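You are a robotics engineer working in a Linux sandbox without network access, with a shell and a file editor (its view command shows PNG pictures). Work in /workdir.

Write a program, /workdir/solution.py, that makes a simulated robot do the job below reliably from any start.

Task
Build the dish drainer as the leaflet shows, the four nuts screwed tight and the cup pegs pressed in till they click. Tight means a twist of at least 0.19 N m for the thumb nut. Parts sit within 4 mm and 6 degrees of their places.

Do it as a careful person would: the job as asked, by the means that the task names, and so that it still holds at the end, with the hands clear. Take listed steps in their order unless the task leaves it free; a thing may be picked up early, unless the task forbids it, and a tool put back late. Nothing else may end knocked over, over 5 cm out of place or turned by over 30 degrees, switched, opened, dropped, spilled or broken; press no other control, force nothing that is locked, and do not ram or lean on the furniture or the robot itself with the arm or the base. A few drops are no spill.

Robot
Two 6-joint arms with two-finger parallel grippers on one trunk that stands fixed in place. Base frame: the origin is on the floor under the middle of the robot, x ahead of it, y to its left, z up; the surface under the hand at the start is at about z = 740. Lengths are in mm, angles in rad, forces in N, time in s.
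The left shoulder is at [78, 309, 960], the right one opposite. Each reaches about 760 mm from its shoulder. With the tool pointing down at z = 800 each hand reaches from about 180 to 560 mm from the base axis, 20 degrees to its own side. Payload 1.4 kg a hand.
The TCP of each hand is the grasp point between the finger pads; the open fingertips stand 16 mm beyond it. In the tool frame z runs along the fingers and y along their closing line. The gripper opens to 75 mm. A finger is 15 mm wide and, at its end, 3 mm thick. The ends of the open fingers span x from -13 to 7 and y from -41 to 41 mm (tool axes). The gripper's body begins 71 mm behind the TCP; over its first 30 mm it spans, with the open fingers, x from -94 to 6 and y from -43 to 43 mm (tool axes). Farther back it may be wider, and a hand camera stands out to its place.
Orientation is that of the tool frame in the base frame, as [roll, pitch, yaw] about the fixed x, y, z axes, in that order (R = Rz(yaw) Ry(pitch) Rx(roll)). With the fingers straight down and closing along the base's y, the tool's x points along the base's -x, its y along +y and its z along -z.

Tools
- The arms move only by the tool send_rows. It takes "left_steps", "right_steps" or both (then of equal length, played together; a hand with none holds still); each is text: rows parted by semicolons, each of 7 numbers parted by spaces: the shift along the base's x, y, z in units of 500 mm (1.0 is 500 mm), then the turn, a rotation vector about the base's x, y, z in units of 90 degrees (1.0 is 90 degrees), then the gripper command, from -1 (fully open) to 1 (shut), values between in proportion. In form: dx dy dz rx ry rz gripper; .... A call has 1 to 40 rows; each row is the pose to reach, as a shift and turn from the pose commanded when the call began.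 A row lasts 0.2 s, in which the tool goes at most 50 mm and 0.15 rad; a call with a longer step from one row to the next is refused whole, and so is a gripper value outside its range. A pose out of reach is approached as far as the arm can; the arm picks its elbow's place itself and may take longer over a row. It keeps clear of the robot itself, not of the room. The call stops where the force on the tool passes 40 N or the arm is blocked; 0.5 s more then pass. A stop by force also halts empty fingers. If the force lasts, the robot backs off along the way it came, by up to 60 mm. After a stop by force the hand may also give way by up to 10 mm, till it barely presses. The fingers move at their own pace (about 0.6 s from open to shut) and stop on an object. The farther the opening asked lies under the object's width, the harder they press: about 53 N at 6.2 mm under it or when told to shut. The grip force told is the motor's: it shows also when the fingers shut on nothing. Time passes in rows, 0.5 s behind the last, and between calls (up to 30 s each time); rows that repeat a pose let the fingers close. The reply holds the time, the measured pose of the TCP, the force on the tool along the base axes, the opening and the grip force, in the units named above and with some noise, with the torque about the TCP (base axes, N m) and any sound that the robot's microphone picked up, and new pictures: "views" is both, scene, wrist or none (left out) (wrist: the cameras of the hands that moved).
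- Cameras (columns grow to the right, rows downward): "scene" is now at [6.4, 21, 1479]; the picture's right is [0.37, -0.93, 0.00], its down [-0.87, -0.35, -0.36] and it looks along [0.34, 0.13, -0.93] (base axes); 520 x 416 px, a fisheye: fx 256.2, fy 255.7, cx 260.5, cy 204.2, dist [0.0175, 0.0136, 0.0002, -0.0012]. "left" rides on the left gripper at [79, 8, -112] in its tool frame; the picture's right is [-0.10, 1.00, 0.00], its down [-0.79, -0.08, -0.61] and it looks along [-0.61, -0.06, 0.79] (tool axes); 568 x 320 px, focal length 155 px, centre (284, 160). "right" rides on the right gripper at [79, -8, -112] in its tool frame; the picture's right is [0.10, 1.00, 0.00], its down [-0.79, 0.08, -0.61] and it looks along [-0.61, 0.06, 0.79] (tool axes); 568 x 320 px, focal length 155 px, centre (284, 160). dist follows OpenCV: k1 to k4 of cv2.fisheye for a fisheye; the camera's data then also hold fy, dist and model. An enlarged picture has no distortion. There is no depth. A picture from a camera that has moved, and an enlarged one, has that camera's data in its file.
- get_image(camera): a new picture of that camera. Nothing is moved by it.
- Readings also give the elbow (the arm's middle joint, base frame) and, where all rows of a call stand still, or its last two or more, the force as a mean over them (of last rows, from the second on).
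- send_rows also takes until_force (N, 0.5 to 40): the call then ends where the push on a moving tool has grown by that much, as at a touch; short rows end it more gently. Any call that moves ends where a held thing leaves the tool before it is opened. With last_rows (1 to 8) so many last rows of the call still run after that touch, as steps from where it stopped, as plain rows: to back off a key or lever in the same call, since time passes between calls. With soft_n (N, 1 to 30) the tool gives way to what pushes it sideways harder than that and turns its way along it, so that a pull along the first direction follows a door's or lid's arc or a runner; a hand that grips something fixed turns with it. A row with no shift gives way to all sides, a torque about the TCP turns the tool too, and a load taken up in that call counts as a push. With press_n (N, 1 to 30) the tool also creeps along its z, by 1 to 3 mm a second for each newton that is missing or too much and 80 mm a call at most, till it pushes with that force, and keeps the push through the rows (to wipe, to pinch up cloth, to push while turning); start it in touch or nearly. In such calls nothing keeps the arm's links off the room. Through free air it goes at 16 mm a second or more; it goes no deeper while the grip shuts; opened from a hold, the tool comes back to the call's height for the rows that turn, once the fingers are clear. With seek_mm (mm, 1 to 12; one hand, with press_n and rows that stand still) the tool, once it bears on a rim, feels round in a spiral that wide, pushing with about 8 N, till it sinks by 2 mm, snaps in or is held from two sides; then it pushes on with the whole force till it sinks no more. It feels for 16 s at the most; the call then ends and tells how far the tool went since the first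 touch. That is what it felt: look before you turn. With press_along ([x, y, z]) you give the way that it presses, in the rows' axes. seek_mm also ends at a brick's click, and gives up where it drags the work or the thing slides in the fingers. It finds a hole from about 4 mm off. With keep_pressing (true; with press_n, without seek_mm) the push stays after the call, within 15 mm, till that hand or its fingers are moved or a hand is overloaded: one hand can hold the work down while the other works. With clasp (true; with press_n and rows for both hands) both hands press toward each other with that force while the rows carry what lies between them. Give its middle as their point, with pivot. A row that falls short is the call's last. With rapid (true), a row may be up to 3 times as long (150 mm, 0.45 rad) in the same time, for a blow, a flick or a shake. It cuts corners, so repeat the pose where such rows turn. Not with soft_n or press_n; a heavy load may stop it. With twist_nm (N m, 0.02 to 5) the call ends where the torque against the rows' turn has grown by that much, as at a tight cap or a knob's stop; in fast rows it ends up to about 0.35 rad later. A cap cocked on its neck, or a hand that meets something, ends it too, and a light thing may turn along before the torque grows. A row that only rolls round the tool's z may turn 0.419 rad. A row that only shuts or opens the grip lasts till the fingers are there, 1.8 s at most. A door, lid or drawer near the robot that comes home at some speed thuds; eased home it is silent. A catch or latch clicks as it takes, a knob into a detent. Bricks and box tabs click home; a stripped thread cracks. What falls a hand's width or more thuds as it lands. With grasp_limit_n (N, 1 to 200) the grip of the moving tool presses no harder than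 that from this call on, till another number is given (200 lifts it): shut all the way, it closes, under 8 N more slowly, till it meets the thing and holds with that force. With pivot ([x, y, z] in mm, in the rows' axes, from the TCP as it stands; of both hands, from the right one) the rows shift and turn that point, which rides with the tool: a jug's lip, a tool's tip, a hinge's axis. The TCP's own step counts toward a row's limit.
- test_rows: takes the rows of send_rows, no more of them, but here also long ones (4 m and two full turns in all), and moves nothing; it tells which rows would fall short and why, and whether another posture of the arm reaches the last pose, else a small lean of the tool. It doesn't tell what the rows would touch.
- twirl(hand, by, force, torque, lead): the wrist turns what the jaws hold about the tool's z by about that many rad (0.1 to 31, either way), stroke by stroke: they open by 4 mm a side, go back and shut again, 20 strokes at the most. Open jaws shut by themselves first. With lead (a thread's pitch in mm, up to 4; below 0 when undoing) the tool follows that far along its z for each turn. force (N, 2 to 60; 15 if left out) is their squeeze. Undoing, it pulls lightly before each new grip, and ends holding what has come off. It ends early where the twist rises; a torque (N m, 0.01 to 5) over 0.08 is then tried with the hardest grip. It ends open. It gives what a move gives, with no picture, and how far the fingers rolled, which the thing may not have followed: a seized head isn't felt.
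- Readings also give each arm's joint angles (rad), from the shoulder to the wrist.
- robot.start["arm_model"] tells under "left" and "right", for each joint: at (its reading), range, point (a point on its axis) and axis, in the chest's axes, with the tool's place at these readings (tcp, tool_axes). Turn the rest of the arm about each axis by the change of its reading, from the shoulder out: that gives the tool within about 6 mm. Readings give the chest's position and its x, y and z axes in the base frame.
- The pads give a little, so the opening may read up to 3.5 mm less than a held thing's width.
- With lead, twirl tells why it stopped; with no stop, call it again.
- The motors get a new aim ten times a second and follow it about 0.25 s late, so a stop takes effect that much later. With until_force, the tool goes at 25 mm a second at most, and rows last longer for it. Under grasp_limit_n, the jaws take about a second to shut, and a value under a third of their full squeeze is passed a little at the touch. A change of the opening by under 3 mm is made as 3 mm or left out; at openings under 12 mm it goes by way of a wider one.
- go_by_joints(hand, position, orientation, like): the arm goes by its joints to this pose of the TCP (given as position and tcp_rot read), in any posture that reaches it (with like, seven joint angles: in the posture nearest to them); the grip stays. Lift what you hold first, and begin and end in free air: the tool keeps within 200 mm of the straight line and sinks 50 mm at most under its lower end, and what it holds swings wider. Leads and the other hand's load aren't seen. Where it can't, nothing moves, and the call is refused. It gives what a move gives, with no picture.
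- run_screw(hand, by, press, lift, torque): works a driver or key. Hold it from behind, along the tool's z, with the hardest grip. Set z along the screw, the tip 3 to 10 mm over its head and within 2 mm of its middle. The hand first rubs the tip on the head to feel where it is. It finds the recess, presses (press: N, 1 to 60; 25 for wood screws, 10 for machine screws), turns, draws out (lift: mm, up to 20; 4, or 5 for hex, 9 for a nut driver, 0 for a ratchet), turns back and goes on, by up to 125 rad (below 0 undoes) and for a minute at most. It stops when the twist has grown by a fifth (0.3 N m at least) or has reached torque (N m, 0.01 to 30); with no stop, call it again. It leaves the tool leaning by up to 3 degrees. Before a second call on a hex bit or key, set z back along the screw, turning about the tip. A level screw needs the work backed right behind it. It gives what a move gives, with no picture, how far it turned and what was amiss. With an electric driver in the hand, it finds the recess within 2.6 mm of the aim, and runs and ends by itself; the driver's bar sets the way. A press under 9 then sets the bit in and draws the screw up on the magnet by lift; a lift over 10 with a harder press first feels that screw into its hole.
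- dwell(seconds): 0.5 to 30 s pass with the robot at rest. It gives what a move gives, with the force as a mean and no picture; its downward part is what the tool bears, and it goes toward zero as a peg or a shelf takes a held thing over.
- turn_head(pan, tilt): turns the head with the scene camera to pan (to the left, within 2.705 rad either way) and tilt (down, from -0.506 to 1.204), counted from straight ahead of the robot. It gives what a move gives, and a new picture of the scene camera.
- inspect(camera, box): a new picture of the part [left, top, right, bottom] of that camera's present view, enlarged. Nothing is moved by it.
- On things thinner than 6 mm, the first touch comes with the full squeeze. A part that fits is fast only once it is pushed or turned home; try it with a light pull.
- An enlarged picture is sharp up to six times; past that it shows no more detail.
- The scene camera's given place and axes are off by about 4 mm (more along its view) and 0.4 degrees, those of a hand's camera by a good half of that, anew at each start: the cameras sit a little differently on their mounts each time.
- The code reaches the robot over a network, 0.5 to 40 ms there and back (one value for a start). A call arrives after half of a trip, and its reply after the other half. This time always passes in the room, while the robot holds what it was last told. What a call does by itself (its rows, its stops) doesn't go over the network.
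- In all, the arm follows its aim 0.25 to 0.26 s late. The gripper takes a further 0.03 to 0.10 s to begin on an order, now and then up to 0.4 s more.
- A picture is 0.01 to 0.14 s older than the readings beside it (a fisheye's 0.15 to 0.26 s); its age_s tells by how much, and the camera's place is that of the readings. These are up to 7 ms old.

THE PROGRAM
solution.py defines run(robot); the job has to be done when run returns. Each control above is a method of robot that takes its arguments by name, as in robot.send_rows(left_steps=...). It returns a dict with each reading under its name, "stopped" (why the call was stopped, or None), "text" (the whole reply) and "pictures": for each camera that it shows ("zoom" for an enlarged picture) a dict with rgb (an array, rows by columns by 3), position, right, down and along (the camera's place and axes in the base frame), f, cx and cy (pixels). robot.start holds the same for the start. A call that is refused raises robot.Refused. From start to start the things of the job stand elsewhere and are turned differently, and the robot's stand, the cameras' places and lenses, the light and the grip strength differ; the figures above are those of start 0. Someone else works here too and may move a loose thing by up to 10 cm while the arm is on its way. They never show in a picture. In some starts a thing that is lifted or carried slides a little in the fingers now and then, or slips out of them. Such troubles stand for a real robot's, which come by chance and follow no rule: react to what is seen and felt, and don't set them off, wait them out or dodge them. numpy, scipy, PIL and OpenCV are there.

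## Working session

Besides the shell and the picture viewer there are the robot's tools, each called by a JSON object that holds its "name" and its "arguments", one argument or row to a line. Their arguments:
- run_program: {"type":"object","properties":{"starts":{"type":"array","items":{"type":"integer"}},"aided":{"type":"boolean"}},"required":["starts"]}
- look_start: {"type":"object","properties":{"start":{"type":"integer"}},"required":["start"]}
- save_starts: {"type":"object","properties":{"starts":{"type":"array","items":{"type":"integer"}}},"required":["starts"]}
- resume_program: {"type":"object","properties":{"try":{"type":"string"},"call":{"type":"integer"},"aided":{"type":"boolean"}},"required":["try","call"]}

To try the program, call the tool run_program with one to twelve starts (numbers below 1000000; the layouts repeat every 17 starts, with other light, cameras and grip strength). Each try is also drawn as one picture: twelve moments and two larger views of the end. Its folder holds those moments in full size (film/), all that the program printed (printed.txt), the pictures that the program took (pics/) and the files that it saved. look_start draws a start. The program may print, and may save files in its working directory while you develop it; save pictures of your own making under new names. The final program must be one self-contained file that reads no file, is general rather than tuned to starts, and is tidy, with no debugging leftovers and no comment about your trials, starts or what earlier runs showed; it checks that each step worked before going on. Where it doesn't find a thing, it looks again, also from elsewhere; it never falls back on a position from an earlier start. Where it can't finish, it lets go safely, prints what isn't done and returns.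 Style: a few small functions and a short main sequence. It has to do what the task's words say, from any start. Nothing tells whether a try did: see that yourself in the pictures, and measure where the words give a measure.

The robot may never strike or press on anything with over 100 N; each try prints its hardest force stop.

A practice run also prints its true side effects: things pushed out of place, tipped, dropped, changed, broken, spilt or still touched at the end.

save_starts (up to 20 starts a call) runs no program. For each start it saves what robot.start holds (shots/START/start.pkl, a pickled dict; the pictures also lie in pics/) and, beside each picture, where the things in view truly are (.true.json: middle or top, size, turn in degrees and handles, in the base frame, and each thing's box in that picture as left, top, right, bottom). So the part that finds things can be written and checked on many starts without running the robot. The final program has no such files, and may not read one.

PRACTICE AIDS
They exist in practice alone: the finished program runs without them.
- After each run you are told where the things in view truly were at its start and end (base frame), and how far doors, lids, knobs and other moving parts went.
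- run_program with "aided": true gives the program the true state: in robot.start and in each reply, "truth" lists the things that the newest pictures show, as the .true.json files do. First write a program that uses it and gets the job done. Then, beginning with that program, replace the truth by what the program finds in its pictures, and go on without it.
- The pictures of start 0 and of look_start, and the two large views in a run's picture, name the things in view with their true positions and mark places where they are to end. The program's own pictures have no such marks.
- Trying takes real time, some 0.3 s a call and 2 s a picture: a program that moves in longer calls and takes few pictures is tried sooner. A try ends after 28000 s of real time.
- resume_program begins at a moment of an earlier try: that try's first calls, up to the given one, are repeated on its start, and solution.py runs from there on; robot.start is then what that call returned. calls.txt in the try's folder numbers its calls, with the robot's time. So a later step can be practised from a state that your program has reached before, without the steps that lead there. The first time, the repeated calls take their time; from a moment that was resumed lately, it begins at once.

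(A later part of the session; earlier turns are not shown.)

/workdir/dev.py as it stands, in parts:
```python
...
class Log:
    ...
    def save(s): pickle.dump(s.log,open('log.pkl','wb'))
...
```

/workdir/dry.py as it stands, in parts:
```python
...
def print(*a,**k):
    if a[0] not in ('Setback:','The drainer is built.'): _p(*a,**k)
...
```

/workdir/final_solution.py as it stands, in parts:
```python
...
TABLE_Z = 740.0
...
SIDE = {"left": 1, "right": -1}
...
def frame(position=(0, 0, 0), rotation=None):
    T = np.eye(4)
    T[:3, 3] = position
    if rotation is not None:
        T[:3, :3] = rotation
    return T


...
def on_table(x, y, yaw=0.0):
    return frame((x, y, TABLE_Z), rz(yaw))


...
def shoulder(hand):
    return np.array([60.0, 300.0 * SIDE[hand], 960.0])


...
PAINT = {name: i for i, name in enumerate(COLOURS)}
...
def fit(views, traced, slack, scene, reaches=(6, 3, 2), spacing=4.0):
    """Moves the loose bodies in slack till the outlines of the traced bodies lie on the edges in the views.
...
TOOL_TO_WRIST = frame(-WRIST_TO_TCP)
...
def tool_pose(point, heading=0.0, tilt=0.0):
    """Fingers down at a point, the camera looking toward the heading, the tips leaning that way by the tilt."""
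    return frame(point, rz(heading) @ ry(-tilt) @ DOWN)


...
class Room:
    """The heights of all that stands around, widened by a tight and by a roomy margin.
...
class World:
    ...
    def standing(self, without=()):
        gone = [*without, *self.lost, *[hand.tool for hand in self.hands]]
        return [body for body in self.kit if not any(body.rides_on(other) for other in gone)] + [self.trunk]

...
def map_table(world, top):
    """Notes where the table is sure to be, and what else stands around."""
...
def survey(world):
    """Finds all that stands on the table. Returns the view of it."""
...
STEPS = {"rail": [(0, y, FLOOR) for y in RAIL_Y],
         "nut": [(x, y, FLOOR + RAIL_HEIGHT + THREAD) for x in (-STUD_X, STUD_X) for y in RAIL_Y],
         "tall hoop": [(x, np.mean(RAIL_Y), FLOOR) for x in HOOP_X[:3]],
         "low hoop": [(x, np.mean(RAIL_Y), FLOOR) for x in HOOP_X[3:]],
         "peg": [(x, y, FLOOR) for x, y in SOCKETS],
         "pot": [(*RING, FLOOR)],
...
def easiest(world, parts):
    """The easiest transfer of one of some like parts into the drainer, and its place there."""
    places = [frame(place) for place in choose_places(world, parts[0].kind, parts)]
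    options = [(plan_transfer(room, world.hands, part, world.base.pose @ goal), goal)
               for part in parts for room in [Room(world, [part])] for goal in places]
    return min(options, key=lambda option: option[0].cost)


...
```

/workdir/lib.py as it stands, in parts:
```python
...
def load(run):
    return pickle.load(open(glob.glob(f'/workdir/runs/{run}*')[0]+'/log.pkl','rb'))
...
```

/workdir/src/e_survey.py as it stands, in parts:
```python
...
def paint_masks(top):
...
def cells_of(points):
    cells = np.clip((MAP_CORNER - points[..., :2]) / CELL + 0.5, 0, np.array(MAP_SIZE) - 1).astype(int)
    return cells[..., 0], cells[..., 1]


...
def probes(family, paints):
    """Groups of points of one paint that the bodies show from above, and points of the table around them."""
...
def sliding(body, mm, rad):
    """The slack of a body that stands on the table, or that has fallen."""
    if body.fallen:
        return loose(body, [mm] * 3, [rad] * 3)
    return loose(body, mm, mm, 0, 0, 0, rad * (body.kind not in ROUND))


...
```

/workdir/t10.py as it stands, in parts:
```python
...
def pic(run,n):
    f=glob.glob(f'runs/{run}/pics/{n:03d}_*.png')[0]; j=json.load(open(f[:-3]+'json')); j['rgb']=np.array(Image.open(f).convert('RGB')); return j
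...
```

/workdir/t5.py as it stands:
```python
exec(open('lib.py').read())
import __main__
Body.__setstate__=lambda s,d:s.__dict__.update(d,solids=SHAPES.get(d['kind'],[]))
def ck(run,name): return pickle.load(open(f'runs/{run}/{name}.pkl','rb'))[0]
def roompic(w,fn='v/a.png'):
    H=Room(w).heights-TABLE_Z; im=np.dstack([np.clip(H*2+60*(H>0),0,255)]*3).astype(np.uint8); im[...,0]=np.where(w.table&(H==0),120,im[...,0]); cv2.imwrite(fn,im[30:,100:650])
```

{"name": "run_program", "arguments": {
  "starts": [250,251,252,253,254,255,256,257,258,259,260,261],
  "aided": false
}}

```text
start 250: the program ran to its end; ended at 3291 s after 1767 calls; force stops 0; side effects: none; picture: runs/072_start250/film.png
truly, at the start (base frame, mm): drainer base middle [474.0, -48.0, 761.0], turned -89.0 degrees; drainer rail middle [389.0, 154.0, 750.0], turned -2.0 degrees; drainer rail middle [478.0, 241.0, 750.0], turned 1.0 degrees; tall hoop middle [512.0, -276.0, 806.0], turned -1.0 degrees; tall hoop middle [470.0, -275.0, 806.0], turned -1.0 degrees; tall hoop middle [428.0, -274.0, 806.0], turned -1.0 degrees; low hoop middle [386.0, -273.0, 788.0], turned -1.0 degrees; low hoop middle [344.0, -272.0, 788.0], turned -1.0 degrees; low hoop middle [302.0, -271.0, 788.0], turned -1.0 degrees; cutlery pot middle [351.0, -498.0, 780.0], turned 178.0 degrees; pot divider middle [429.0, -430.0, 790.0], turned 34.0 degrees; thumb nut middle [298.0, -28.0, 747.0], turned -130.0 degrees; thumb nut middle [320.0, 307.0, 747.0], turned 162.0 degrees; thumb nut middle [324.0, -83.0, 747.0], turned 24.0 degrees; thumb nut middle [275.0, -171.0, 747.0], turned 178.0 degrees; cup peg middle [458.0, 313.0, 795.0], turned -76.0 degrees
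truly, at the end (base frame, mm): drainer base middle [359.0, -27.0, 761.0], turned -93.0 degrees; drainer rail middle [437.0, -31.0, 759.0], turned -93.0 degrees; drainer rail middle [357.0, -27.0, 759.0], turned -93.0 degrees; tall hoop middle [402.0, 55.0, 810.0], turned 87.0 degrees; tall hoop middle [398.0, -12.0, 810.0], turned 87.0 degrees; tall hoop middle [400.0, 22.0, 810.0], turned -93.0 degrees; low hoop middle [396.0, -46.0, 792.0], turned -93.0 degrees; low hoop middle [394.0, -82.0, 792.0], turned -93.0 degrees; low hoop middle [392.0, -114.0, 792.0], turned -93.0 degrees; cutlery pot middle [287.0, -124.0, 789.0], turned -93.0 degrees; pot divider middle [288.0, -125.0, 803.0], turned 88.0 degrees; thumb nut middle [349.0, -152.0, 776.0], turned -46.0 degrees; thumb nut middle [444.0, 93.0, 776.0], turned 27.0 degrees; thumb nut middle [365.0, 98.0, 776.0], turned 28.0 degrees; thumb nut middle [429.0, -156.0, 776.0], turned 106.0 degrees; cup peg middle [296.0, 22.0, 800.0], turned -79.0 degrees
Setback: the pot is not where it was
The drainer is built.

start 251: the program ran to its end; ended at 2921 s after 1491 calls; force stops 0; side effects: none; picture: runs/072_start251/film.png
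truly, at the start (base frame, mm): drainer base middle [441.0, 44.0, 761.0], turned -90.0 degrees; drainer rail middle [377.0, 247.0, 750.0], turned -1.0 degrees; drainer rail middle [339.0, 314.0, 750.0], turned -3.0 degrees; tall hoop middle [537.0, -197.0, 806.0], turned -3.0 degrees; tall hoop middle [495.0, -195.0, 806.0], turned -3.0 degrees; tall hoop middle [453.0, -193.0, 806.0], turned -3.0 degrees; low hoop middle [411.0, -191.0, 788.0], turned -3.0 degrees; low hoop middle [369.0, -190.0, 788.0], turned -3.0 degrees; low hoop middle [327.0, -188.0, 788.0], turned -3.0 degrees; cutlery pot middle [583.0, -338.0, 780.0], turned 149.0 degrees; pot divider middle [303.0, -333.0, 790.0], turned -114.0 degrees; thumb nut middle [316.0, 419.0, 747.0], turned 18.0 degrees; thumb nut middle [240.0, -199.0, 747.0], turned 89.0 degrees; thumb nut middle [207.0, -314.0, 747.0], turned 49.0 degrees; thumb nut middle [228.0, -122.0, 747.0], turned -130.0 degrees; cup peg middle [415.0, 404.0, 795.0], turned -95.0 degrees
truly, at the end (base frame, mm): drainer base middle [398.0, 57.0, 761.0], turned -87.0 degrees; drainer rail middle [396.0, 57.0, 759.0], turned -87.0 degrees; drainer rail middle [475.0, 61.0, 759.0], turned -87.0 degrees; tall hoop middle [434.0, 79.0, 810.0], turned -87.0 degrees; tall hoop middle [433.0, 109.0, 810.0], turned -87.0 degrees; tall hoop middle [432.0, 144.0, 810.0], turned -87.0 degrees; low hoop middle [437.0, 42.0, 792.0], turned -88.0 degrees; low hoop middle [438.0, 7.0, 793.0], turned -87.0 degrees; low hoop middle [439.0, -26.0, 792.0], turned -87.0 degrees; cutlery pot middle [583.0, -338.0, 780.0], turned 149.0 degrees; pot divider middle [303.0, -333.0, 790.0], turned -114.0 degrees; thumb nut middle [469.0, 185.0, 776.0],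 turned -123.0 degrees; thumb nut middle [482.0, -64.0, 776.0], turned -114.0 degrees; thumb nut middle [402.0, -68.0, 776.0], turned 128.0 degrees; thumb nut middle [389.0, 181.0, 776.0], turned 126.0 degrees; cup peg middle [326.0, 163.0, 799.0], turned -87.0 degrees
Setback: no hand can bring a pot to its place
Setback: no hand can bring a pot to its place
Setback: no hand can bring a pot to its place
Setback: no hand can bring a pot to its place
Setback: no hand can bring a pot to its place
Setback: no hand can bring a pot to its place
Setback: no hand can bring a pot to its place
Not done: pot not built in, divider not built in

start 252: the program ran to its end; ended at 3464 s after 1903 calls; force stops 0; side effects: none; picture: runs/072_start252/film.png
truly, at the start (base frame, mm): drainer base middle [575.0, -52.0, 761.0], turned -88.0 degrees; drainer rail middle [504.0, 158.0, 750.0], turned 2.0 degrees; drainer rail middle [543.0, 216.0, 750.0], turned 4.0 degrees; tall hoop middle [581.0, -304.0, 806.0], turned -3.0 degrees; tall hoop middle [539.0, -302.0, 806.0], turned -3.0 degrees; tall hoop middle [497.0, -300.0, 806.0], turned -3.0 degrees; low hoop middle [455.0, -298.0, 788.0], turned -3.0 degrees; low hoop middle [413.0, -296.0, 788.0], turned -3.0 degrees; low hoop middle [371.0, -294.0, 788.0], turned -3.0 degrees; cutlery pot middle [681.0, -291.0, 780.0], turned 131.0 degrees; pot divider middle [771.0, -394.0, 790.0], turned -58.0 degrees; thumb nut middle [733.0, 93.0, 747.0], turned 83.0 degrees; thumb nut middle [419.0, 30.0, 747.0], turned -83.0 degrees; thumb nut middle [408.0, 86.0, 747.0], turned 119.0 degrees; thumb nut middle [362.0, -4.0, 747.0], turned -81.0 degrees; cup peg middle [391.0, 292.0, 795.0], turned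 -73.0 degrees
truly, at the end (base frame, mm): drainer base middle [437.0, -29.0, 761.0], turned -89.0 degrees; drainer rail middle [436.0, -29.0, 759.0], turned -89.0 degrees; drainer rail middle [515.0, -27.0, 759.0], turned -89.0 degrees; tall hoop middle [475.0, -12.0, 810.0], turned 92.0 degrees; tall hoop middle [475.0, 23.0, 810.0], turned -89.0 degrees; tall hoop middle [473.0, 57.0, 810.0], turned -89.0 degrees; low hoop middle [475.0, -45.0, 792.0], turned 92.0 degrees; low hoop middle [477.0, -79.0, 792.0], turned -88.0 degrees; low hoop middle [477.0, -113.0, 792.0], turned 91.0 degrees; cutlery pot middle [373.0, -130.0, 789.0], turned -128.0 degrees; pot divider middle [372.0, -129.0, 803.0], turned 91.0 degrees; thumb nut middle [518.0, -152.0, 776.0], turned -81.0 degrees; thumb nut middle [513.0, 98.0, 776.0], turned -97.0 degrees; thumb nut middle [438.0, -154.0, 776.0], turned 13.0 degrees; thumb nut middle [433.0, 96.0, 776.0], turned -27.0 degrees; cup peg middle [370.0, 15.0, 799.0], turned -28.0 degrees
The drainer is built.

start 253: the program ran to its end; ended at 3595 s after 2019 calls; force stops 0; side effects: none; picture: runs/072_start253/film.png
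truly, at the start (base frame, mm): drainer base middle [538.0, 5.0, 761.0], turned -179.0 degrees; drainer rail middle [486.0, 238.0, 750.0], turned 9.0 degrees; drainer rail middle [442.0, 306.0, 750.0], turned -3.0 degrees; tall hoop middle [585.0, -195.0, 806.0], turned 0.0 degrees; tall hoop middle [543.0, -195.0, 806.0], turned 0.0 degrees; tall hoop middle [501.0, -195.0, 806.0], turned 0.0 degrees; low hoop middle [459.0, -195.0, 788.0], turned 0.0 degrees; low hoop middle [417.0, -195.0, 788.0], turned 0.0 degrees; low hoop middle [375.0, -195.0, 788.0], turned 0.0 degrees; cutlery pot middle [654.0, -157.0, 780.0], turned -20.0 degrees; pot divider middle [629.0, -312.0, 790.0], turned 21.0 degrees; thumb nut middle [406.0, 171.0, 747.0], turned 0.0 degrees; thumb nut middle [333.0, -26.0, 747.0], turned -53.0 degrees; thumb nut middle [330.0, 27.0, 747.0], turned 137.0 degrees; thumb nut middle [400.0, -363.0, 747.0], turned 114.0 degrees; cup peg middle [479.0, 379.0, 795.0], turned -70.0 degrees
truly, at the end (base frame, mm): drainer base middle [422.0, 42.0, 761.0], turned -177.0 degrees; drainer rail middle [422.0, 45.0, 759.0], turned 3.0 degrees; drainer rail middle [426.0, -36.0, 759.0], turned 2.0 degrees; tall hoop middle [440.0, 6.0, 810.0], turned 3.0 degrees; tall hoop middle [473.0, 7.0, 810.0], turned 3.0 degrees; tall hoop middle [509.0, 8.0, 810.0], turned 3.0 degrees; low hoop middle [371.0, 2.0, 792.0], turned 3.0 degrees; low hoop middle [407.0, 4.0, 792.0], turned 3.0 degrees; low hoop middle [337.0, 1.0, 793.0], turned 3.0 degrees; cutlery pot middle [319.0, 103.0, 789.0], turned 38.0 degrees; pot divider middle [320.0, 104.0, 803.0], turned 2.0 degrees; thumb nut middle [550.0, -30.0, 776.0], turned -42.0 degrees; thumb nut middle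 [547.0, 50.0, 776.0], turned -11.0 degrees; thumb nut middle [297.0, 39.0, 776.0], turned 59.0 degrees; thumb nut middle [301.0, -41.0, 776.0], turned 87.0 degrees; cup peg middle [529.0, 113.0, 799.0], turned 92.0 degrees
Setback: the rail is not where it was
Setback: the rail is not in the left hand
The drainer is built.

start 254: the program ran to its end; ended at 3504 s after 1772 calls; force stops 0; side effects: none; picture: runs/072_start254/film.png
truly, at the start (base frame, mm): drainer base middle [449.0, -42.0, 761.0], turned -91.0 degrees; drainer rail middle [385.0, 158.0, 750.0], turned 179.0 degrees; drainer rail middle [462.0, 217.0, 750.0], turned -178.0 degrees; tall hoop middle [475.0, -320.0, 806.0], turned -2.0 degrees; tall hoop middle [433.0, -319.0, 806.0], turned -2.0 degrees; tall hoop middle [391.0, -317.0, 806.0], turned -2.0 degrees; low hoop middle [349.0, -316.0, 788.0], turned -2.0 degrees; low hoop middle [307.0, -315.0, 788.0], turned -2.0 degrees; low hoop middle [265.0, -313.0, 788.0], turned -2.0 degrees; cutlery pot middle [251.0, -433.0, 780.0], turned 32.0 degrees; pot divider middle [256.0, -104.0, 790.0], turned 89.0 degrees; thumb nut middle [288.0, -214.0, 747.0], turned -118.0 degrees; thumb nut middle [213.0, -310.0, 747.0], turned 80.0 degrees; thumb nut middle [242.0, 89.0, 747.0], turned -89.0 degrees; thumb nut middle [546.0, -282.0, 747.0], turned 23.0 degrees; cup peg middle [358.0, 299.0, 795.0], turned -72.0 degrees
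truly, at the end (base frame, mm): drainer base middle [358.0, -21.0, 761.0], turned -95.0 degrees; drainer rail middle [436.0, -28.0, 759.0], turned 85.0 degrees; drainer rail middle [356.0, -21.0, 759.0], turned 85.0 degrees; tall hoop middle [400.0, 27.0, 810.0], turned -95.0 degrees; tall hoop middle [397.0, -8.0, 810.0], turned -95.0 degrees; tall hoop middle [402.0, 58.0, 810.0], turned 85.0 degrees; low hoop middle [389.0, -111.0, 792.0], turned -95.0 degrees; low hoop middle [395.0, -41.0, 792.0], turned -95.0 degrees; low hoop middle [391.0, -77.0, 792.0], turned -95.0 degrees; cutlery pot middle [284.0, -116.0, 789.0], turned 56.0 degrees; pot divider middle [285.0, -116.0, 803.0], turned 85.0 degrees; thumb nut middle [366.0, 103.0, 776.0], turned 35.0 degrees; thumb nut middle [345.0, -146.0, 776.0], turned 155.0 degrees; thumb nut middle [446.0, 96.0, 776.0], turned 156.0 degrees; thumb nut middle [425.0, -153.0, 776.0], turned -112.0 degrees; cup peg middle [296.0, 29.0, 800.0], turned -65.0 degrees
Setback: the nut is not where it was
Setback: the rail is not where it was
The drainer is built.

start 255: the program ran to its end; ended at 3220 s after 1714 calls; force stops 0; side effects: none; picture: runs/072_start255/film.png
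truly, at the start (base frame, mm): drainer base middle [475.0, -50.0, 761.0], turned -90.0 degrees; drainer rail middle [548.0, 179.0, 750.0], turned 0.0 degrees; drainer rail middle [256.0, 239.0, 750.0], turned 91.0 degrees; tall hoop middle [508.0, -307.0, 806.0], turned 0.0 degrees; tall hoop middle [466.0, -307.0, 806.0], turned 0.0 degrees; tall hoop middle [424.0, -307.0, 806.0], turned 0.0 degrees; low hoop middle [382.0, -307.0, 788.0], turned 0.0 degrees; low hoop middle [340.0, -308.0, 788.0], turned 0.0 degrees; low hoop middle [298.0, -308.0, 788.0], turned 0.0 degrees; cutlery pot middle [519.0, -424.0, 780.0], turned -160.0 degrees; pot divider middle [634.0, -321.0, 790.0], turned 112.0 degrees; thumb nut middle [648.0, -67.0, 747.0], turned -29.0 degrees; thumb nut middle [357.0, 166.0, 747.0], turned 50.0 degrees; thumb nut middle [277.0, 22.0, 747.0], turned 33.0 degrees; thumb nut middle [272.0, -152.0, 747.0], turned 106.0 degrees; cup peg middle [407.0, 302.0, 795.0], turned -89.0 degrees
truly, at the end (base frame, mm): drainer base middle [353.0, -60.0, 761.0], turned -91.0 degrees; drainer rail middle [351.0, -61.0, 759.0], turned -91.0 degrees; drainer rail middle [431.0, -61.0, 759.0], turned 89.0 degrees; tall hoop middle [391.0, -44.0, 810.0], turned 90.0 degrees; tall hoop middle [392.0, -10.0, 810.0], turned -90.0 degrees; tall hoop middle [392.0, 24.0, 810.0], turned 90.0 degrees; low hoop middle [390.0, -146.0, 792.0], turned -90.0 degrees; low hoop middle [390.0, -112.0, 792.0], turned -90.0 degrees; low hoop middle [391.0, -78.0, 792.0], turned -90.0 degrees; cutlery pot middle [287.0, -160.0, 789.0], turned -100.0 degrees; pot divider middle [288.0, -160.0, 803.0], turned 90.0 degrees; thumb nut middle [350.0, -185.0, 776.0], turned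 44.0 degrees; thumb nut middle [430.0, -186.0, 776.0], turned -114.0 degrees; thumb nut middle [433.0, 64.0, 776.0], turned -96.0 degrees; thumb nut middle [353.0, 65.0, 776.0], turned -165.0 degrees; cup peg middle [287.0, -80.0, 799.0], turned 119.0 degrees
The drainer is built.

start 256: the program ran to its end; ended at 3176 s after 1607 calls; force stops 0; side effects: none; picture: runs/072_start256/film.png
truly, at the start (base frame, mm): drainer base middle [505.0, -83.0, 761.0], turned -91.0 degrees; drainer rail middle [454.0, 111.0, 750.0], turned 2.0 degrees; drainer rail middle [445.0, 158.0, 750.0], turned 0.0 degrees; tall hoop middle [542.0, -337.0, 806.0], turned -3.0 degrees; tall hoop middle [500.0, -335.0, 806.0], turned -3.0 degrees; tall hoop middle [458.0, -333.0, 806.0], turned -3.0 degrees; low hoop middle [416.0, -330.0, 788.0], turned -3.0 degrees; low hoop middle [374.0, -328.0, 788.0], turned -3.0 degrees; low hoop middle [332.0, -326.0, 788.0], turned -3.0 degrees; cutlery pot middle [610.0, -414.0, 780.0], turned 2.0 degrees; pot divider middle [435.0, -479.0, 790.0], turned 97.0 degrees; thumb nut middle [341.0, -33.0, 747.0], turned 12.0 degrees; thumb nut middle [289.0, -200.0, 747.0], turned -22.0 degrees; thumb nut middle [274.0, -335.0, 747.0], turned 119.0 degrees; thumb nut middle [311.0, -481.0, 747.0], turned 58.0 degrees; cup peg middle [392.0, 230.0, 795.0], turned -52.0 degrees
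truly, at the end (base frame, mm): drainer base middle [369.0, -76.0, 761.0], turned -91.0 degrees; drainer rail middle [447.0, -76.0, 759.0], turned -90.0 degrees; drainer rail middle [367.0, -76.0, 759.0], turned -90.0 degrees; tall hoop middle [408.0, -59.0, 810.0], turned -90.0 degrees; tall hoop middle [407.0, -27.0, 810.0], turned -90.0 degrees; tall hoop middle [408.0, 10.0, 810.0], turned 90.0 degrees; low hoop middle [407.0, -93.0, 792.0], turned -90.0 degrees; low hoop middle [407.0, -127.0, 792.0], turned -90.0 degrees; low hoop middle [406.0, -161.0, 792.0], turned -90.0 degrees; cutlery pot middle [303.0, -175.0, 789.0], turned -49.0 degrees; pot divider middle [302.0, -177.0, 803.0], turned -90.0 degrees; thumb nut middle [448.0, 49.0, 776.0], turned -102.0 degrees; thumb nut middle [446.0, -201.0, 776.0], turned -111.0 degrees; thumb nut middle [366.0, -201.0, 776.0], turned 130.0 degrees; thumb nut middle [368.0, 49.0, 776.0], turned 137.0 degrees; cup peg middle [303.0, -95.0, 799.0], turned 104.0 degrees
The drainer is built.

start 257: the program ran to its end; ended at 3321 s after 1834 calls; force stops 0; side effects: none; picture: runs/072_start257/film.png
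truly, at the start (base frame, mm): drainer base middle [552.0, 50.0, 761.0], turned -92.0 degrees; drainer rail middle [482.0, 238.0, 750.0], turned 0.0 degrees; drainer rail middle [561.0, 310.0, 750.0], turned 4.0 degrees; tall hoop middle [590.0, -221.0, 806.0], turned -2.0 degrees; tall hoop middle [548.0, -220.0, 806.0], turned -2.0 degrees; tall hoop middle [506.0, -219.0, 806.0], turned -2.0 degrees; low hoop middle [464.0, -217.0, 788.0], turned -2.0 degrees; low hoop middle [422.0, -216.0, 788.0], turned -2.0 degrees; low hoop middle [380.0, -215.0, 788.0], turned -2.0 degrees; cutlery pot middle [541.0, -378.0, 780.0], turned -54.0 degrees; pot divider middle [350.0, -358.0, 790.0], turned 76.0 degrees; thumb nut middle [416.0, 391.0, 747.0], turned -15.0 degrees; thumb nut middle [391.0, 126.0, 747.0], turned -94.0 degrees; thumb nut middle [333.0, -98.0, 747.0], turned 57.0 degrees; thumb nut middle [321.0, -275.0, 747.0], turned -46.0 degrees; cup peg middle [488.0, 409.0, 795.0], turned -97.0 degrees
truly, at the end (base frame, mm): drainer base middle [405.0, 10.0, 761.0], turned -98.0 degrees; drainer rail middle [482.0, -1.0, 759.0], turned -98.0 degrees; drainer rail middle [403.0, 10.0, 759.0], turned -98.0 degrees; tall hoop middle [445.0, 22.0, 810.0], turned -98.0 degrees; tall hoop middle [450.0, 55.0, 810.0], turned -97.0 degrees; tall hoop middle [455.0, 89.0, 810.0], turned -98.0 degrees; low hoop middle [431.0, -79.0, 792.0], turned -98.0 degrees; low hoop middle [440.0, -13.0, 793.0], turned -98.0 degrees; low hoop middle [436.0, -48.0, 792.0], turned -97.0 degrees; cutlery pot middle [327.0, -80.0, 789.0], turned 143.0 degrees; pot divider middle [327.0, -80.0, 803.0], turned 82.0 degrees; thumb nut middle [500.0, 123.0, 776.0], turned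 -32.0 degrees; thumb nut middle [420.0, 134.0, 776.0], turned 168.0 degrees; thumb nut middle [465.0, -125.0, 776.0], turned 113.0 degrees; thumb nut middle [386.0, -114.0, 776.0], turned -37.0 degrees; cup peg middle [337.0, -1.0, 799.0], turned -95.0 degrees
Setback: the rail is not where it was
Setback: the nut is not where it was
The drainer is built.

start 258: the program ran to its end; ended at 3532 s after 1955 calls; force stops 0; side effects: none; picture: runs/072_start258/film.png
truly, at the start (base frame, mm): drainer base middle [547.0, -23.0, 761.0], turned 174.0 degrees; drainer rail middle [496.0, 196.0, 750.0], turned -3.0 degrees; drainer rail middle [453.0, 273.0, 750.0], turned 0.0 degrees; tall hoop middle [661.0, -277.0, 806.0], turned -6.0 degrees; tall hoop middle [619.0, -273.0, 806.0], turned -6.0 degrees; tall hoop middle [578.0, -268.0, 806.0], turned -6.0 degrees; low hoop middle [536.0, -264.0, 788.0], turned -6.0 degrees; low hoop middle [494.0, -260.0, 788.0], turned -6.0 degrees; low hoop middle [452.0, -256.0, 788.0], turned -6.0 degrees; cutlery pot middle [495.0, -388.0, 780.0], turned -101.0 degrees; pot divider middle [356.0, -291.0, 790.0], turned 177.0 degrees; thumb nut middle [335.0, -54.0, 747.0], turned -177.0 degrees; thumb nut middle [374.0, 144.0, 747.0], turned 166.0 degrees; thumb nut middle [317.0, 204.0, 747.0], turned -15.0 degrees; thumb nut middle [344.0, -157.0, 747.0], turned -153.0 degrees; cup peg middle [456.0, 337.0, 795.0], turned -81.0 degrees
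truly, at the end (base frame, mm): drainer base middle [444.0, -1.0, 761.0], turned 175.0 degrees; drainer rail middle [438.0, -79.0, 759.0], turned -5.0 degrees; drainer rail middle [444.0, 1.0, 759.0], turned -5.0 degrees; tall hoop middle [458.0, -41.0, 810.0], turned -5.0 degrees; tall hoop middle [490.0, -44.0, 810.0], turned -5.0 degrees; tall hoop middle [524.0, -46.0, 810.0], turned -5.0 degrees; low hoop middle [356.0, -32.0, 792.0], turned 175.0 degrees; low hoop middle [422.0, -37.0, 792.0], turned 175.0 degrees; low hoop middle [390.0, -35.0, 792.0], turned -5.0 degrees; cutlery pot middle [350.0, 74.0, 789.0], turned -5.0 degrees; pot divider middle [349.0, 74.0, 803.0], turned -5.0 degrees; thumb nut middle [320.0, 12.0, 776.0], turned 129.0 degrees; thumb nut middle [562.0, -90.0, 776.0], turned 59.0 degrees; thumb nut middle [569.0, -11.0, 776.0], turned -126.0 degrees; thumb nut middle [313.0, -68.0, 776.0], turned -152.0 degrees; cup peg middle [430.0, 66.0, 799.0], turned -110.0 degrees
Setback: the tall hoop does not come away cleanly
The drainer is built.

start 259: the program ran to its end; ended at 3244 s after 1728 calls; force stops 0; side effects: none; picture: runs/072_start259/film.png
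truly, at the start (base frame, mm): drainer base middle [530.0, 57.0, 761.0], turned -83.0 degrees; drainer rail middle [457.0, 254.0, 750.0], turned 1.0 degrees; drainer rail middle [447.0, 299.0, 750.0], turned 0.0 degrees; tall hoop middle [532.0, -188.0, 806.0], turned -2.0 degrees; tall hoop middle [490.0, -186.0, 806.0], turned -2.0 degrees; tall hoop middle [448.0, -185.0, 806.0], turned -2.0 degrees; low hoop middle [406.0, -183.0, 788.0], turned -2.0 degrees; low hoop middle [364.0, -181.0, 788.0], turned -2.0 degrees; low hoop middle [322.0, -180.0, 788.0], turned -2.0 degrees; cutlery pot middle [495.0, -355.0, 780.0], turned 41.0 degrees; pot divider middle [374.0, -371.0, 790.0], turned -137.0 degrees; thumb nut middle [259.0, 305.0, 747.0], turned -92.0 degrees; thumb nut middle [275.0, 42.0, 747.0], turned 164.0 degrees; thumb nut middle [364.0, 156.0, 747.0], turned -48.0 degrees; thumb nut middle [332.0, 67.0, 747.0], turned -55.0 degrees; cup peg middle [355.0, 378.0, 795.0], turned -59.0 degrees
truly, at the end (base frame, mm): drainer base middle [365.0, 40.0, 761.0], turned -88.0 degrees; drainer rail middle [443.0, 43.0, 759.0], turned -88.0 degrees; drainer rail middle [364.0, 40.0, 759.0], turned -89.0 degrees; tall hoop middle [403.0, 58.0, 810.0], turned -88.0 degrees; tall hoop middle [402.0, 92.0, 810.0], turned -88.0 degrees; tall hoop middle [401.0, 126.0, 810.0], turned -88.0 degrees; low hoop middle [406.0, -44.0, 792.0], turned -88.0 degrees; low hoop middle [405.0, -11.0, 793.0], turned -88.0 degrees; low hoop middle [404.0, 25.0, 792.0], turned -88.0 degrees; cutlery pot middle [301.0, -61.0, 789.0], turned 83.0 degrees; pot divider middle [302.0, -61.0, 803.0], turned -88.0 degrees; thumb nut middle [360.0, 165.0, 776.0], turned 140.0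 degrees; thumb nut middle [367.0, -85.0, 776.0], turned 153.0 degrees; thumb nut middle [440.0, 167.0, 776.0], turned -151.0 degrees; thumb nut middle [447.0, -82.0, 776.0], turned 72.0 degrees; cup peg middle [298.0, 84.0, 800.0], turned -58.0 degrees
The drainer is built.

start 260: the program ran to its end; ended at 3209 s after 1680 calls; force stops 0; side effects: none; picture: runs/072_start260/film.png
truly, at the start (base frame, mm): drainer base middle [529.0, 60.0, 761.0], turned -89.0 degrees; drainer rail middle [492.0, 257.0, 750.0], turned -1.0 degrees; drainer rail middle [665.0, 315.0, 750.0], turned 173.0 degrees; tall hoop middle [585.0, -195.0, 806.0], turned 0.0 degrees; tall hoop middle [543.0, -195.0, 806.0], turned 0.0 degrees; tall hoop middle [501.0, -195.0, 806.0], turned 0.0 degrees; low hoop middle [459.0, -195.0, 788.0], turned 0.0 degrees; low hoop middle [417.0, -195.0, 788.0], turned 0.0 degrees; low hoop middle [375.0, -195.0, 788.0], turned 0.0 degrees; cutlery pot middle [503.0, -333.0, 780.0], turned 152.0 degrees; pot divider middle [393.0, -315.0, 790.0], turned 2.0 degrees; thumb nut middle [321.0, 359.0, 747.0], turned 48.0 degrees; thumb nut middle [312.0, 275.0, 747.0], turned -56.0 degrees; thumb nut middle [433.0, 320.0, 747.0], turned 151.0 degrees; thumb nut middle [352.0, -38.0, 747.0], turned 136.0 degrees; cup peg middle [437.0, 437.0, 795.0], turned -93.0 degrees
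truly, at the end (base frame, mm): drainer base middle [390.0, 20.0, 761.0], turned -94.0 degrees; drainer rail middle [467.0, 15.0, 759.0], turned -94.0 degrees; drainer rail middle [388.0, 20.0, 759.0], turned 86.0 degrees; tall hoop middle [429.0, 34.0, 810.0], turned -93.0 degrees; tall hoop middle [431.0, 69.0, 810.0], turned -93.0 degrees; tall hoop middle [433.0, 102.0, 810.0], turned -93.0 degrees; low hoop middle [427.0, 1.0, 792.0], turned -93.0 degrees; low hoop middle [425.0, -35.0, 792.0], turned -93.0 degrees; low hoop middle [422.0, -67.0, 792.0], turned -93.0 degrees; cutlery pot middle [316.0, -76.0, 789.0], turned 14.0 degrees; pot divider middle [317.0, -76.0, 803.0], turned 86.0 degrees; thumb nut middle [396.0, 145.0, 776.0], turned 50.0 degrees; thumb nut middle [459.0, -110.0, 776.0], turned 178.0 degrees; thumb nut middle [476.0, 140.0, 776.0], turned 139.0 degrees; thumb nut middle [379.0, -104.0, 776.0], turned -98.0 degrees; cup peg middle [326.0, 69.0, 800.0], turned -109.0 degrees
Setback: the nut is not where it was
The drainer is built.

start 261: the program ran to its end; ended at 3248 s after 1750 calls; force stops 0; side effects: none; picture: runs/072_start261/film.png
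truly, at the start (base frame, mm): drainer base middle [506.0, 8.0, 761.0], turned 83.0 degrees; drainer rail middle [483.0, 211.0, 750.0], turned -1.0 degrees; drainer rail middle [471.0, 264.0, 750.0], turned -1.0 degrees; tall hoop middle [488.0, -247.0, 806.0], turned 5.0 degrees; tall hoop middle [446.0, -251.0, 806.0], turned 5.0 degrees; tall hoop middle [404.0, -255.0, 806.0], turned 5.0 degrees; low hoop middle [363.0, -258.0, 788.0], turned 5.0 degrees; low hoop middle [321.0, -262.0, 788.0], turned 5.0 degrees; low hoop middle [279.0, -266.0, 788.0], turned 5.0 degrees; cutlery pot middle [661.0, -257.0, 780.0], turned 179.0 degrees; pot divider middle [577.0, -294.0, 790.0], turned 172.0 degrees; thumb nut middle [285.0, 219.0, 747.0], turned -41.0 degrees; thumb nut middle [335.0, 151.0, 747.0], turned 7.0 degrees; thumb nut middle [340.0, 92.0, 747.0], turned 173.0 degrees; thumb nut middle [275.0, 53.0, 747.0], turned 79.0 degrees; cup peg middle [285.0, 344.0, 795.0], turned -73.0 degrees
truly, at the end (base frame, mm): drainer base middle [363.0, 0.0, 761.0], turned 83.0 degrees; drainer rail middle [364.0, 1.0, 759.0], turned -97.0 degrees; drainer rail middle [286.0, 11.0, 759.0], turned -97.0 degrees; tall hoop middle [314.0, -78.0, 810.0], turned -97.0 degrees; tall hoop middle [319.0, -45.0, 810.0], turned -97.0 degrees; tall hoop middle [323.0, -11.0, 810.0], turned -97.0 degrees; low hoop middle [331.0, 56.0, 792.0], turned -97.0 degrees; low hoop middle [336.0, 90.0, 792.0], turned 83.0 degrees; low hoop middle [327.0, 22.0, 792.0], turned -97.0 degrees; cutlery pot middle [441.0, 92.0, 789.0], turned -178.0 degrees; pot divider middle [441.0, 93.0, 803.0], turned -97.0 degrees; thumb nut middle [269.0, -114.0, 776.0], turned -54.0 degrees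; thumb nut middle [349.0, -124.0, 776.0], turned -88.0 degrees; thumb nut middle [380.0, 124.0, 776.0], turned 24.0 degrees; thumb nut middle [301.0, 134.0, 776.0], turned -87.0 degrees; cup peg middle [422.0, -53.0, 799.0], turned -83.0 degrees
Setback: the low hoop is not seen where it was
The drainer is built.
```

View /workdir/runs/072_start251/film.png

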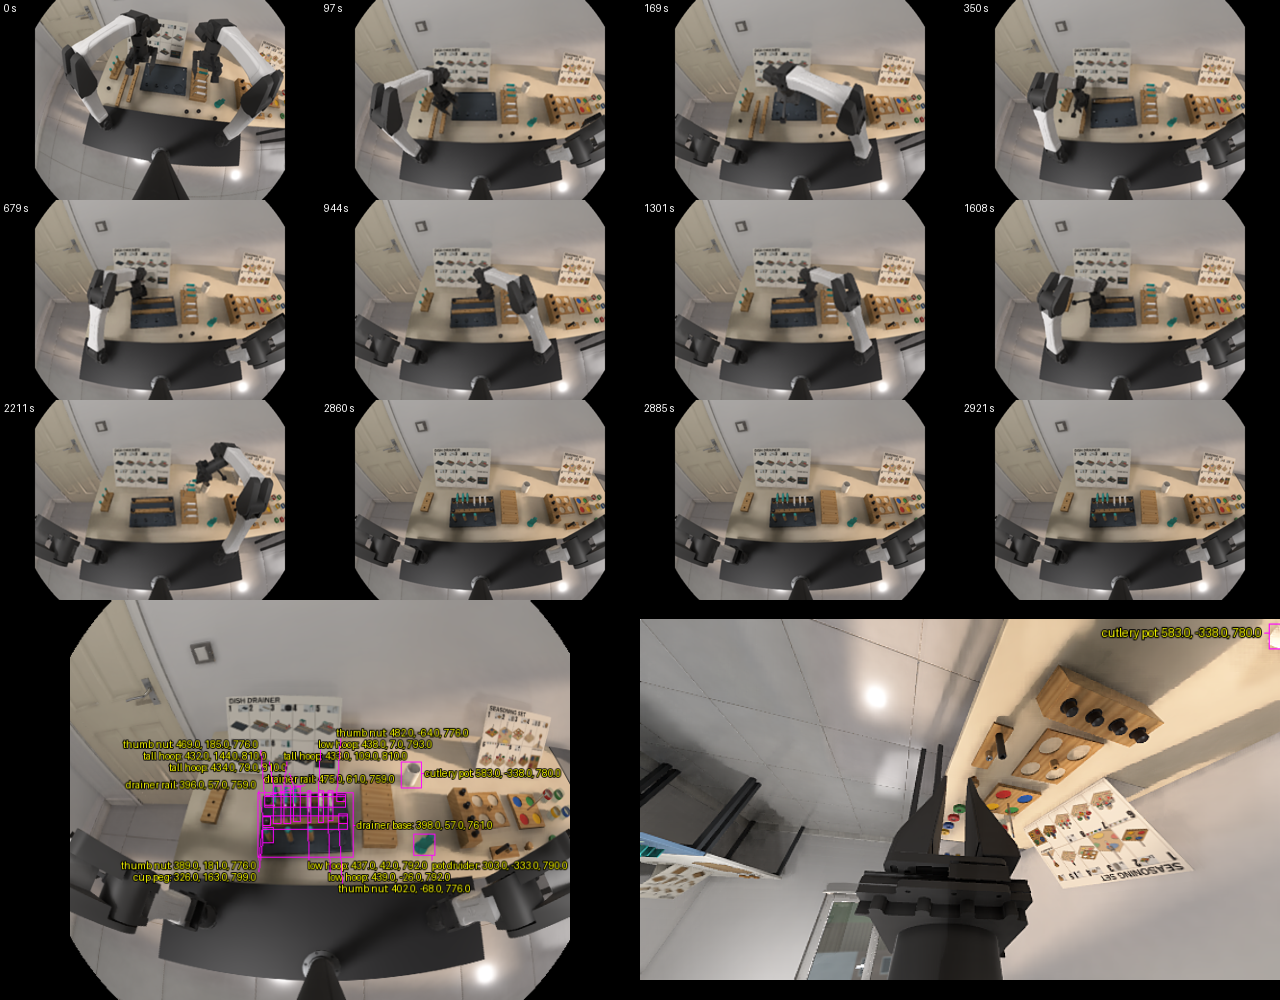

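```bash
cd /workdir; for f in runs/0[5-7]*_start*/debug.txt; do s=$(echo $f | sed -E 's/.*start([0-9]+).*/\1/'); if [ $((s%17)) = 13 ]; then echo "$f: $(grep -h -E "^(plan pot|relay|shift|plan divider)" $f | sed -n '/plan pot/,$p' | cut -c1-75 | tr '\n' '|' | cut -c1-330)"; fi; done; python - <<'EOF'
import glob,re
fs=sorted(glob.glob('runs/072_start251/pics/*_scene.png'),key=lambda f:int(re.findall(r'(\d+)_scene',f)[0]))
print([int(re.findall(r'(\d+)_scene',f)[0]) for f in fs])
EOF
grep turn_head runs/072_start251/calls.txt | tr '\n' ';'
```

```text
runs/053_start98/debug.txt: plan pot 0.27957657029784866 right [ 578.7 -341.8  740. ] [100.  -66.    8.|shift [0. 0. 0.] base inf|plan divider 0.0 right [ 297.  -336.3  740. ] [100.  -66.   12.8]|
runs/054_start115/debug.txt: plan pot 0.24556233160888397 right [ 588.6 -337.6  740. ] [100.  -66.    8.|shift [0. 0. 0.] base inf|plan divider 0.0 right [ 308.3 -333.3  740. ] [100.  -66.   12.8]|
runs/058_start149/debug.txt: plan pot 0.2534517589181484 right [ 585.7 -336.7  740. ] [100.  -66.    8.8|shift [0. 0. 0.] base inf|plan divider 0.0 right [ 304.  -330.8  740. ] [100.  -66.   12.8]|
runs/060_start13/debug.txt: 
runs/061_start183/debug.txt: 
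runs/065_start200/debug.txt: 
runs/067_start217/debug.txt: plan pot 0.3 right [ 581.9 -337.7  740. ] [100.  -66.    8.8]|shift [0. 0. 0.] base inf|plan divider 0.0 right [ 302.3 -333.4  740. ] [100.  -66.   12.8]|
[0, 9, 1493, 1504, 1515, 1526, 1537, 1548]
7 20.8 s turn_head;1424 2847.6 s turn_head;1435 2859.9 s turn_head;1446 2872.3 s turn_head;1457 2884.5 s turn_head;1468 2896.5 s turn_head;1479 2908.3 s turn_head;
```

```bash
cd /workdir && cat > t12.py <<'EOF'
exec(open('t10.py').read().split("if __name__")[0])
START=load('021')[0][2]
def debug(*a,**k):
    if V: print(*a)
V=True; K=np.array([1,1,1,1e3,1e3,1e3])
def park(*a): pass
class Fake:
    start=START
    def __init__(s,run): s.run=run
    def turn_head(s,**k): pass
    def inspect(s,**k): s.n+=1; return {'pictures':{'zoom':pic(s.run,s.n)}}
def first(run):
    r=Fake(run); w=World(r); r.n=int(sorted(int(re.findall(r'(\d+)_scene',f)[0]) for f in glob.glob(f'runs/{run}/pics/*_scene.png'))[1])
    for h in w.hands:
        s=SIDE[h.name]; h.wrist.local=tool_pose(shoulder(h.name) + (50, s * 240, 60), 1.35 * s, 0.35)@TOOL_TO_WRIST
    return w,survey(w)
def show(w,top,fn='v/a.png'):
    H=Room(w).heights-TABLE_Z; im=np.dstack([np.clip(H*2+60*(H>0),0,255)]*3).astype(np.uint8); im[...,0]=np.where(w.table&(H==0),120,im[...,0])
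    a=top.rgb.copy(); a[w.busy]=(255,0,0); return np.hstack([top.rgb[30:,100:700],a[30:,100:700],im[30:,100:700]])
if __name__=='__main__':
    w,top=first('072_start251'); A=show(w,top)
    pickle.dump((w.clutter,w.table),open('v/c251.pkl','wb'))
    w.base.local=on_table(398,57,np.radians(-87))
    for k in list(STEPS)[:5]:
        for b,p in zip([b for b in w.kit if b.kind==k],STEPS[k]): b.parent,b.local=w.base,frame(p)
    w.slid[w.base]+=(1,0,0)
    pot=w.kit[6]; print(easiest(w,[pot])[0][:2])
    w.robot.n=1548; top=survey(w); B=show(w,top)
    print(easiest(w,[pot])[0][:2])
    Image.fromarray(np.vstack([A,B])).save('v/a.png')
EOF
python t12.py
```

```text
head [ 4.16  3.58 -2.07 -0.    0.    5.12]
find base 0.77 [441.28  43.83 740.  ]
find hoop holder 0.47 [ 433.11 -192.21  740.  ]
find peg holder 0.72 [469.8  398.78 740.  ]
find rail 0.75 [376.54 248.01 740.  ]
find rail 0.71 [338.19 314.57 740.  ]
find divider 0.8 [ 302.92 -333.15  740.  ]
find pot 0.3 [ 584.91 -339.56  740.  ]
find nut 0.98 [315.01 419.13 740.  ]
find nut 0.94 [ 239.99 -199.23  740.  ]
find nut 0.83 [ 206.4  -313.33  740.  ]
find nut 0.88 [ 227.78 -122.19  740.  ]
(inf, None)
check base 0.61 [397.62  57.51 740.  ]
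check hoop holder 0.78 [ 432.95 -192.42  740.  ]
check peg holder 0.8 [469.09 399.15 740.  ]
check divider 0.76 [ 302.93 -333.21  740.  ]
find pot 0.32 [ 584.17 -339.03  740.  ]
(inf, None)
```

View /workdir/v/a.png

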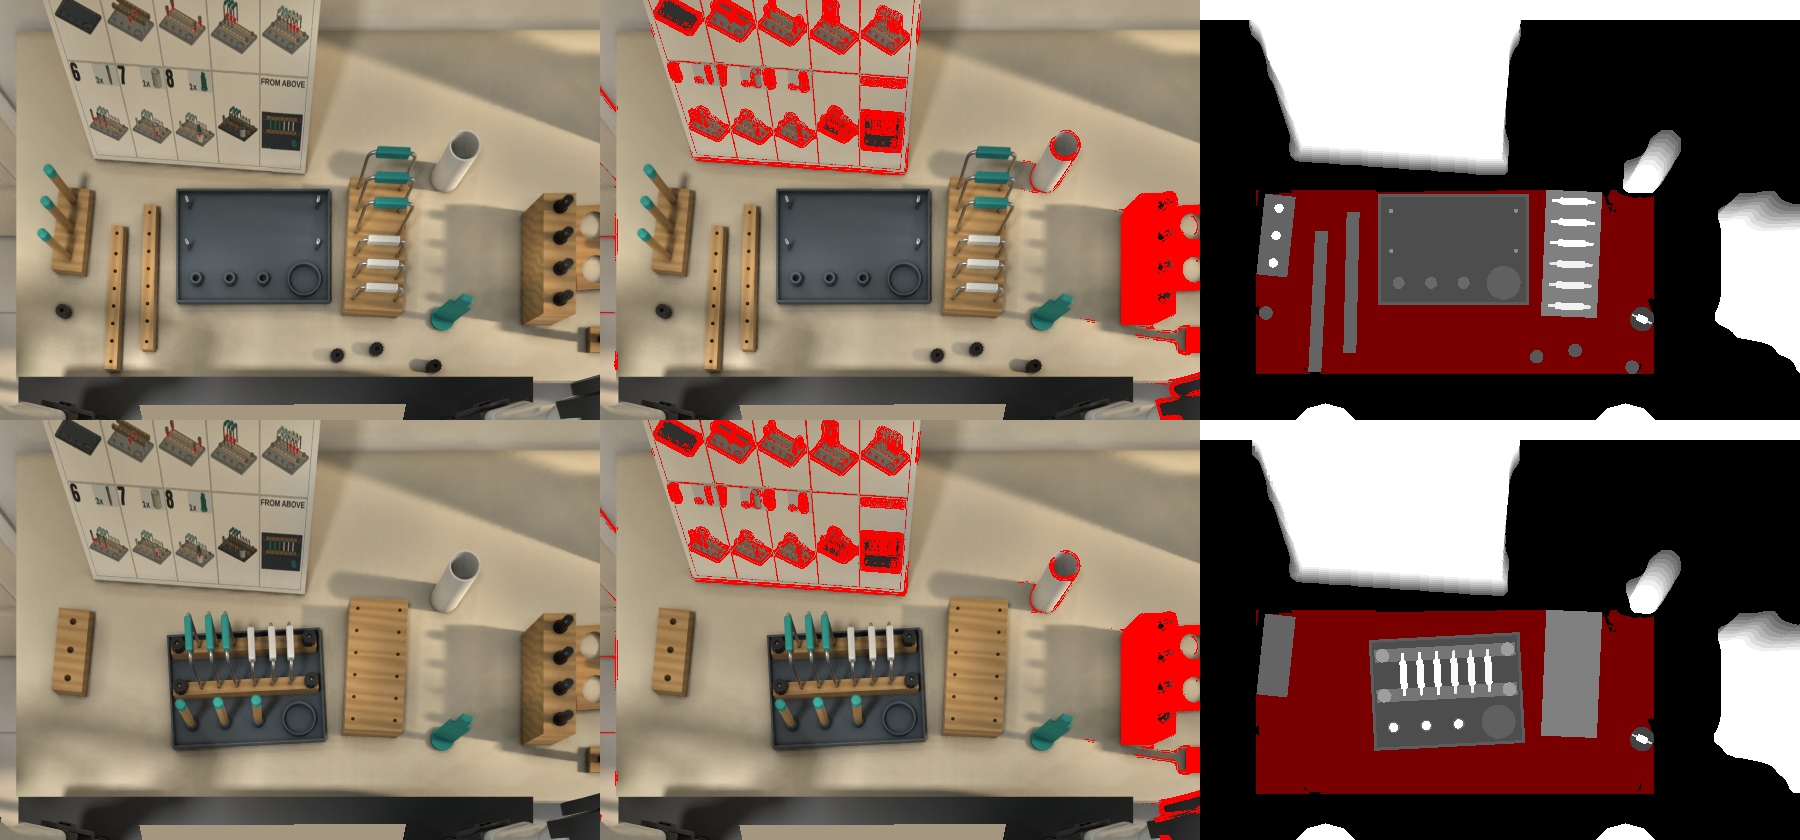

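```bash
cd /workdir && cat > t13.py <<'EOF'
exec(open('t12.py').read().split("\nif __name__")[0])
w,top=first('072_start251')
w.base.local=on_table(398,57,np.radians(-87))
for k in list(STEPS)[:5]:
    for b,p in zip([b for b in w.kit if b.kind==k],STEPS[k]): b.parent,b.local=w.base,frame(p)
pot=w.kit[6]; w.lost.discard(pot); pot.local=on_table(584,-339); map_table(w,top); A=show(w,top)
w.slid[w.base]+=(1,0,0)
print(easiest(w,[pot])[0][:2])
for n in (1493,1548):
    w.lost.discard(pot); pot.local=on_table(584,-339)
    w.robot.n=n; top=survey(w); print(pot in w.lost, easiest(w,[pot])[0][:2])
m=paint_masks(top); known=[b for b in w.standing() if b is not pot]
g=probes([pot],m); names={v:k for k,v in PAINT.items()}; eye=top.camera.place
print([(names[p],len(P),round(m[p][cells_of(eye[:2]+(P-eye)[:,:2]*(TABLE_Z-eye[2])/(P-eye)[:,2:])].mean(),2)) for p,P in g], fit([top],[pot],[sliding(pot,8,.3)],known+[pot],(2,),2)[0].values())
Image.fromarray(np.vstack([A,show(w,top)])[:,600:]).save('v/a.png')
EOF
python t13.py | grep -v -E "^(find|check) (nut|rail|base|hoop|peg|div)"; sed -n '1420,1437p' runs/072_start251/calls.txt | tr '\n' ';'; echo; sed -n '1,130p' runs/072_start251/calls.txt | awk '{printf "%s ", substr($4,1,1)}'; for f in runs/06[5-8]_start*/debug.txt runs/071*/debug.txt; do grep -h -m1 "find pot" $f | awk '{printf "%s ",$3}'; done
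```

```text
head [ 4.16  3.58 -2.07 -0.    0.    5.12]
find pot 0.3 [ 584.91 -339.56  740.  ]
(np.float64(0.3450099140987768), <__main__.Hand object at 0x7f3dc0aeda90>)
check pot 0.25 [ 584.25 -338.78  740.  ]
find pot 0.26 [ 584.21 -338.87  740.  ]
True (inf, None)
check pot 0.25 [ 584.2 -338.9  740. ]
find pot 0.32 [ 584.17 -339.03  740.  ]
True (inf, None)
[('white', 32, np.float64(0.34)), ('shade', 32, np.float64(0.84)), ('table', 32, np.float64(1.0))] dict_values([np.float64(0.45901639344262296)])
1420 2835.7 s send_rows;1421 2836.7 s send_rows;1422 2845.2 s send_rows;1423 2846.5 s send_rows;1424 2847.6 s turn_head;1425 2847.6 s inspect;1426 2847.6 s inspect;1427 2847.6 s inspect;1428 2847.7 s inspect;1429 2847.7 s inspect;1430 2847.7 s inspect;1431 2847.7 s inspect;1432 2847.8 s inspect;1433 2858.0 s send_rows;1434 2858.9 s send_rows;1435 2859.9 s turn_head;1436 2859.9 s inspect;1437 2860.0 s inspect;
s s s s s s t i i i i i i i i s s i s s s s s i i s s s s i i s s s i i s s s i i s s s s i i s s s s i i s s s s i i s s i s s s s s s s i i s s s i i s s s s i i s s s i i s s s s i i s s s i i s s s s i i s s s s s s s s s s s s s s s s i s s s s s s i s s 0.51 0.77 0.79 0.77 0.59 0.8 0.47 0.57 0.41 0.7 0.7 0.79 0.55 0.58 0.72 0.79 0.86 0.8 0.75 0.86 0.76 0.65 0.75 0.67 0.71 0.74 0.86 0.76 0.56 0.91 0.68 0.56 0.77 0.7 0.61 0.62 0.59 0.53 0.54 0.71 0.85 0.62 0.76 0.66 0.76 0.67 0.73 0.58 
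```

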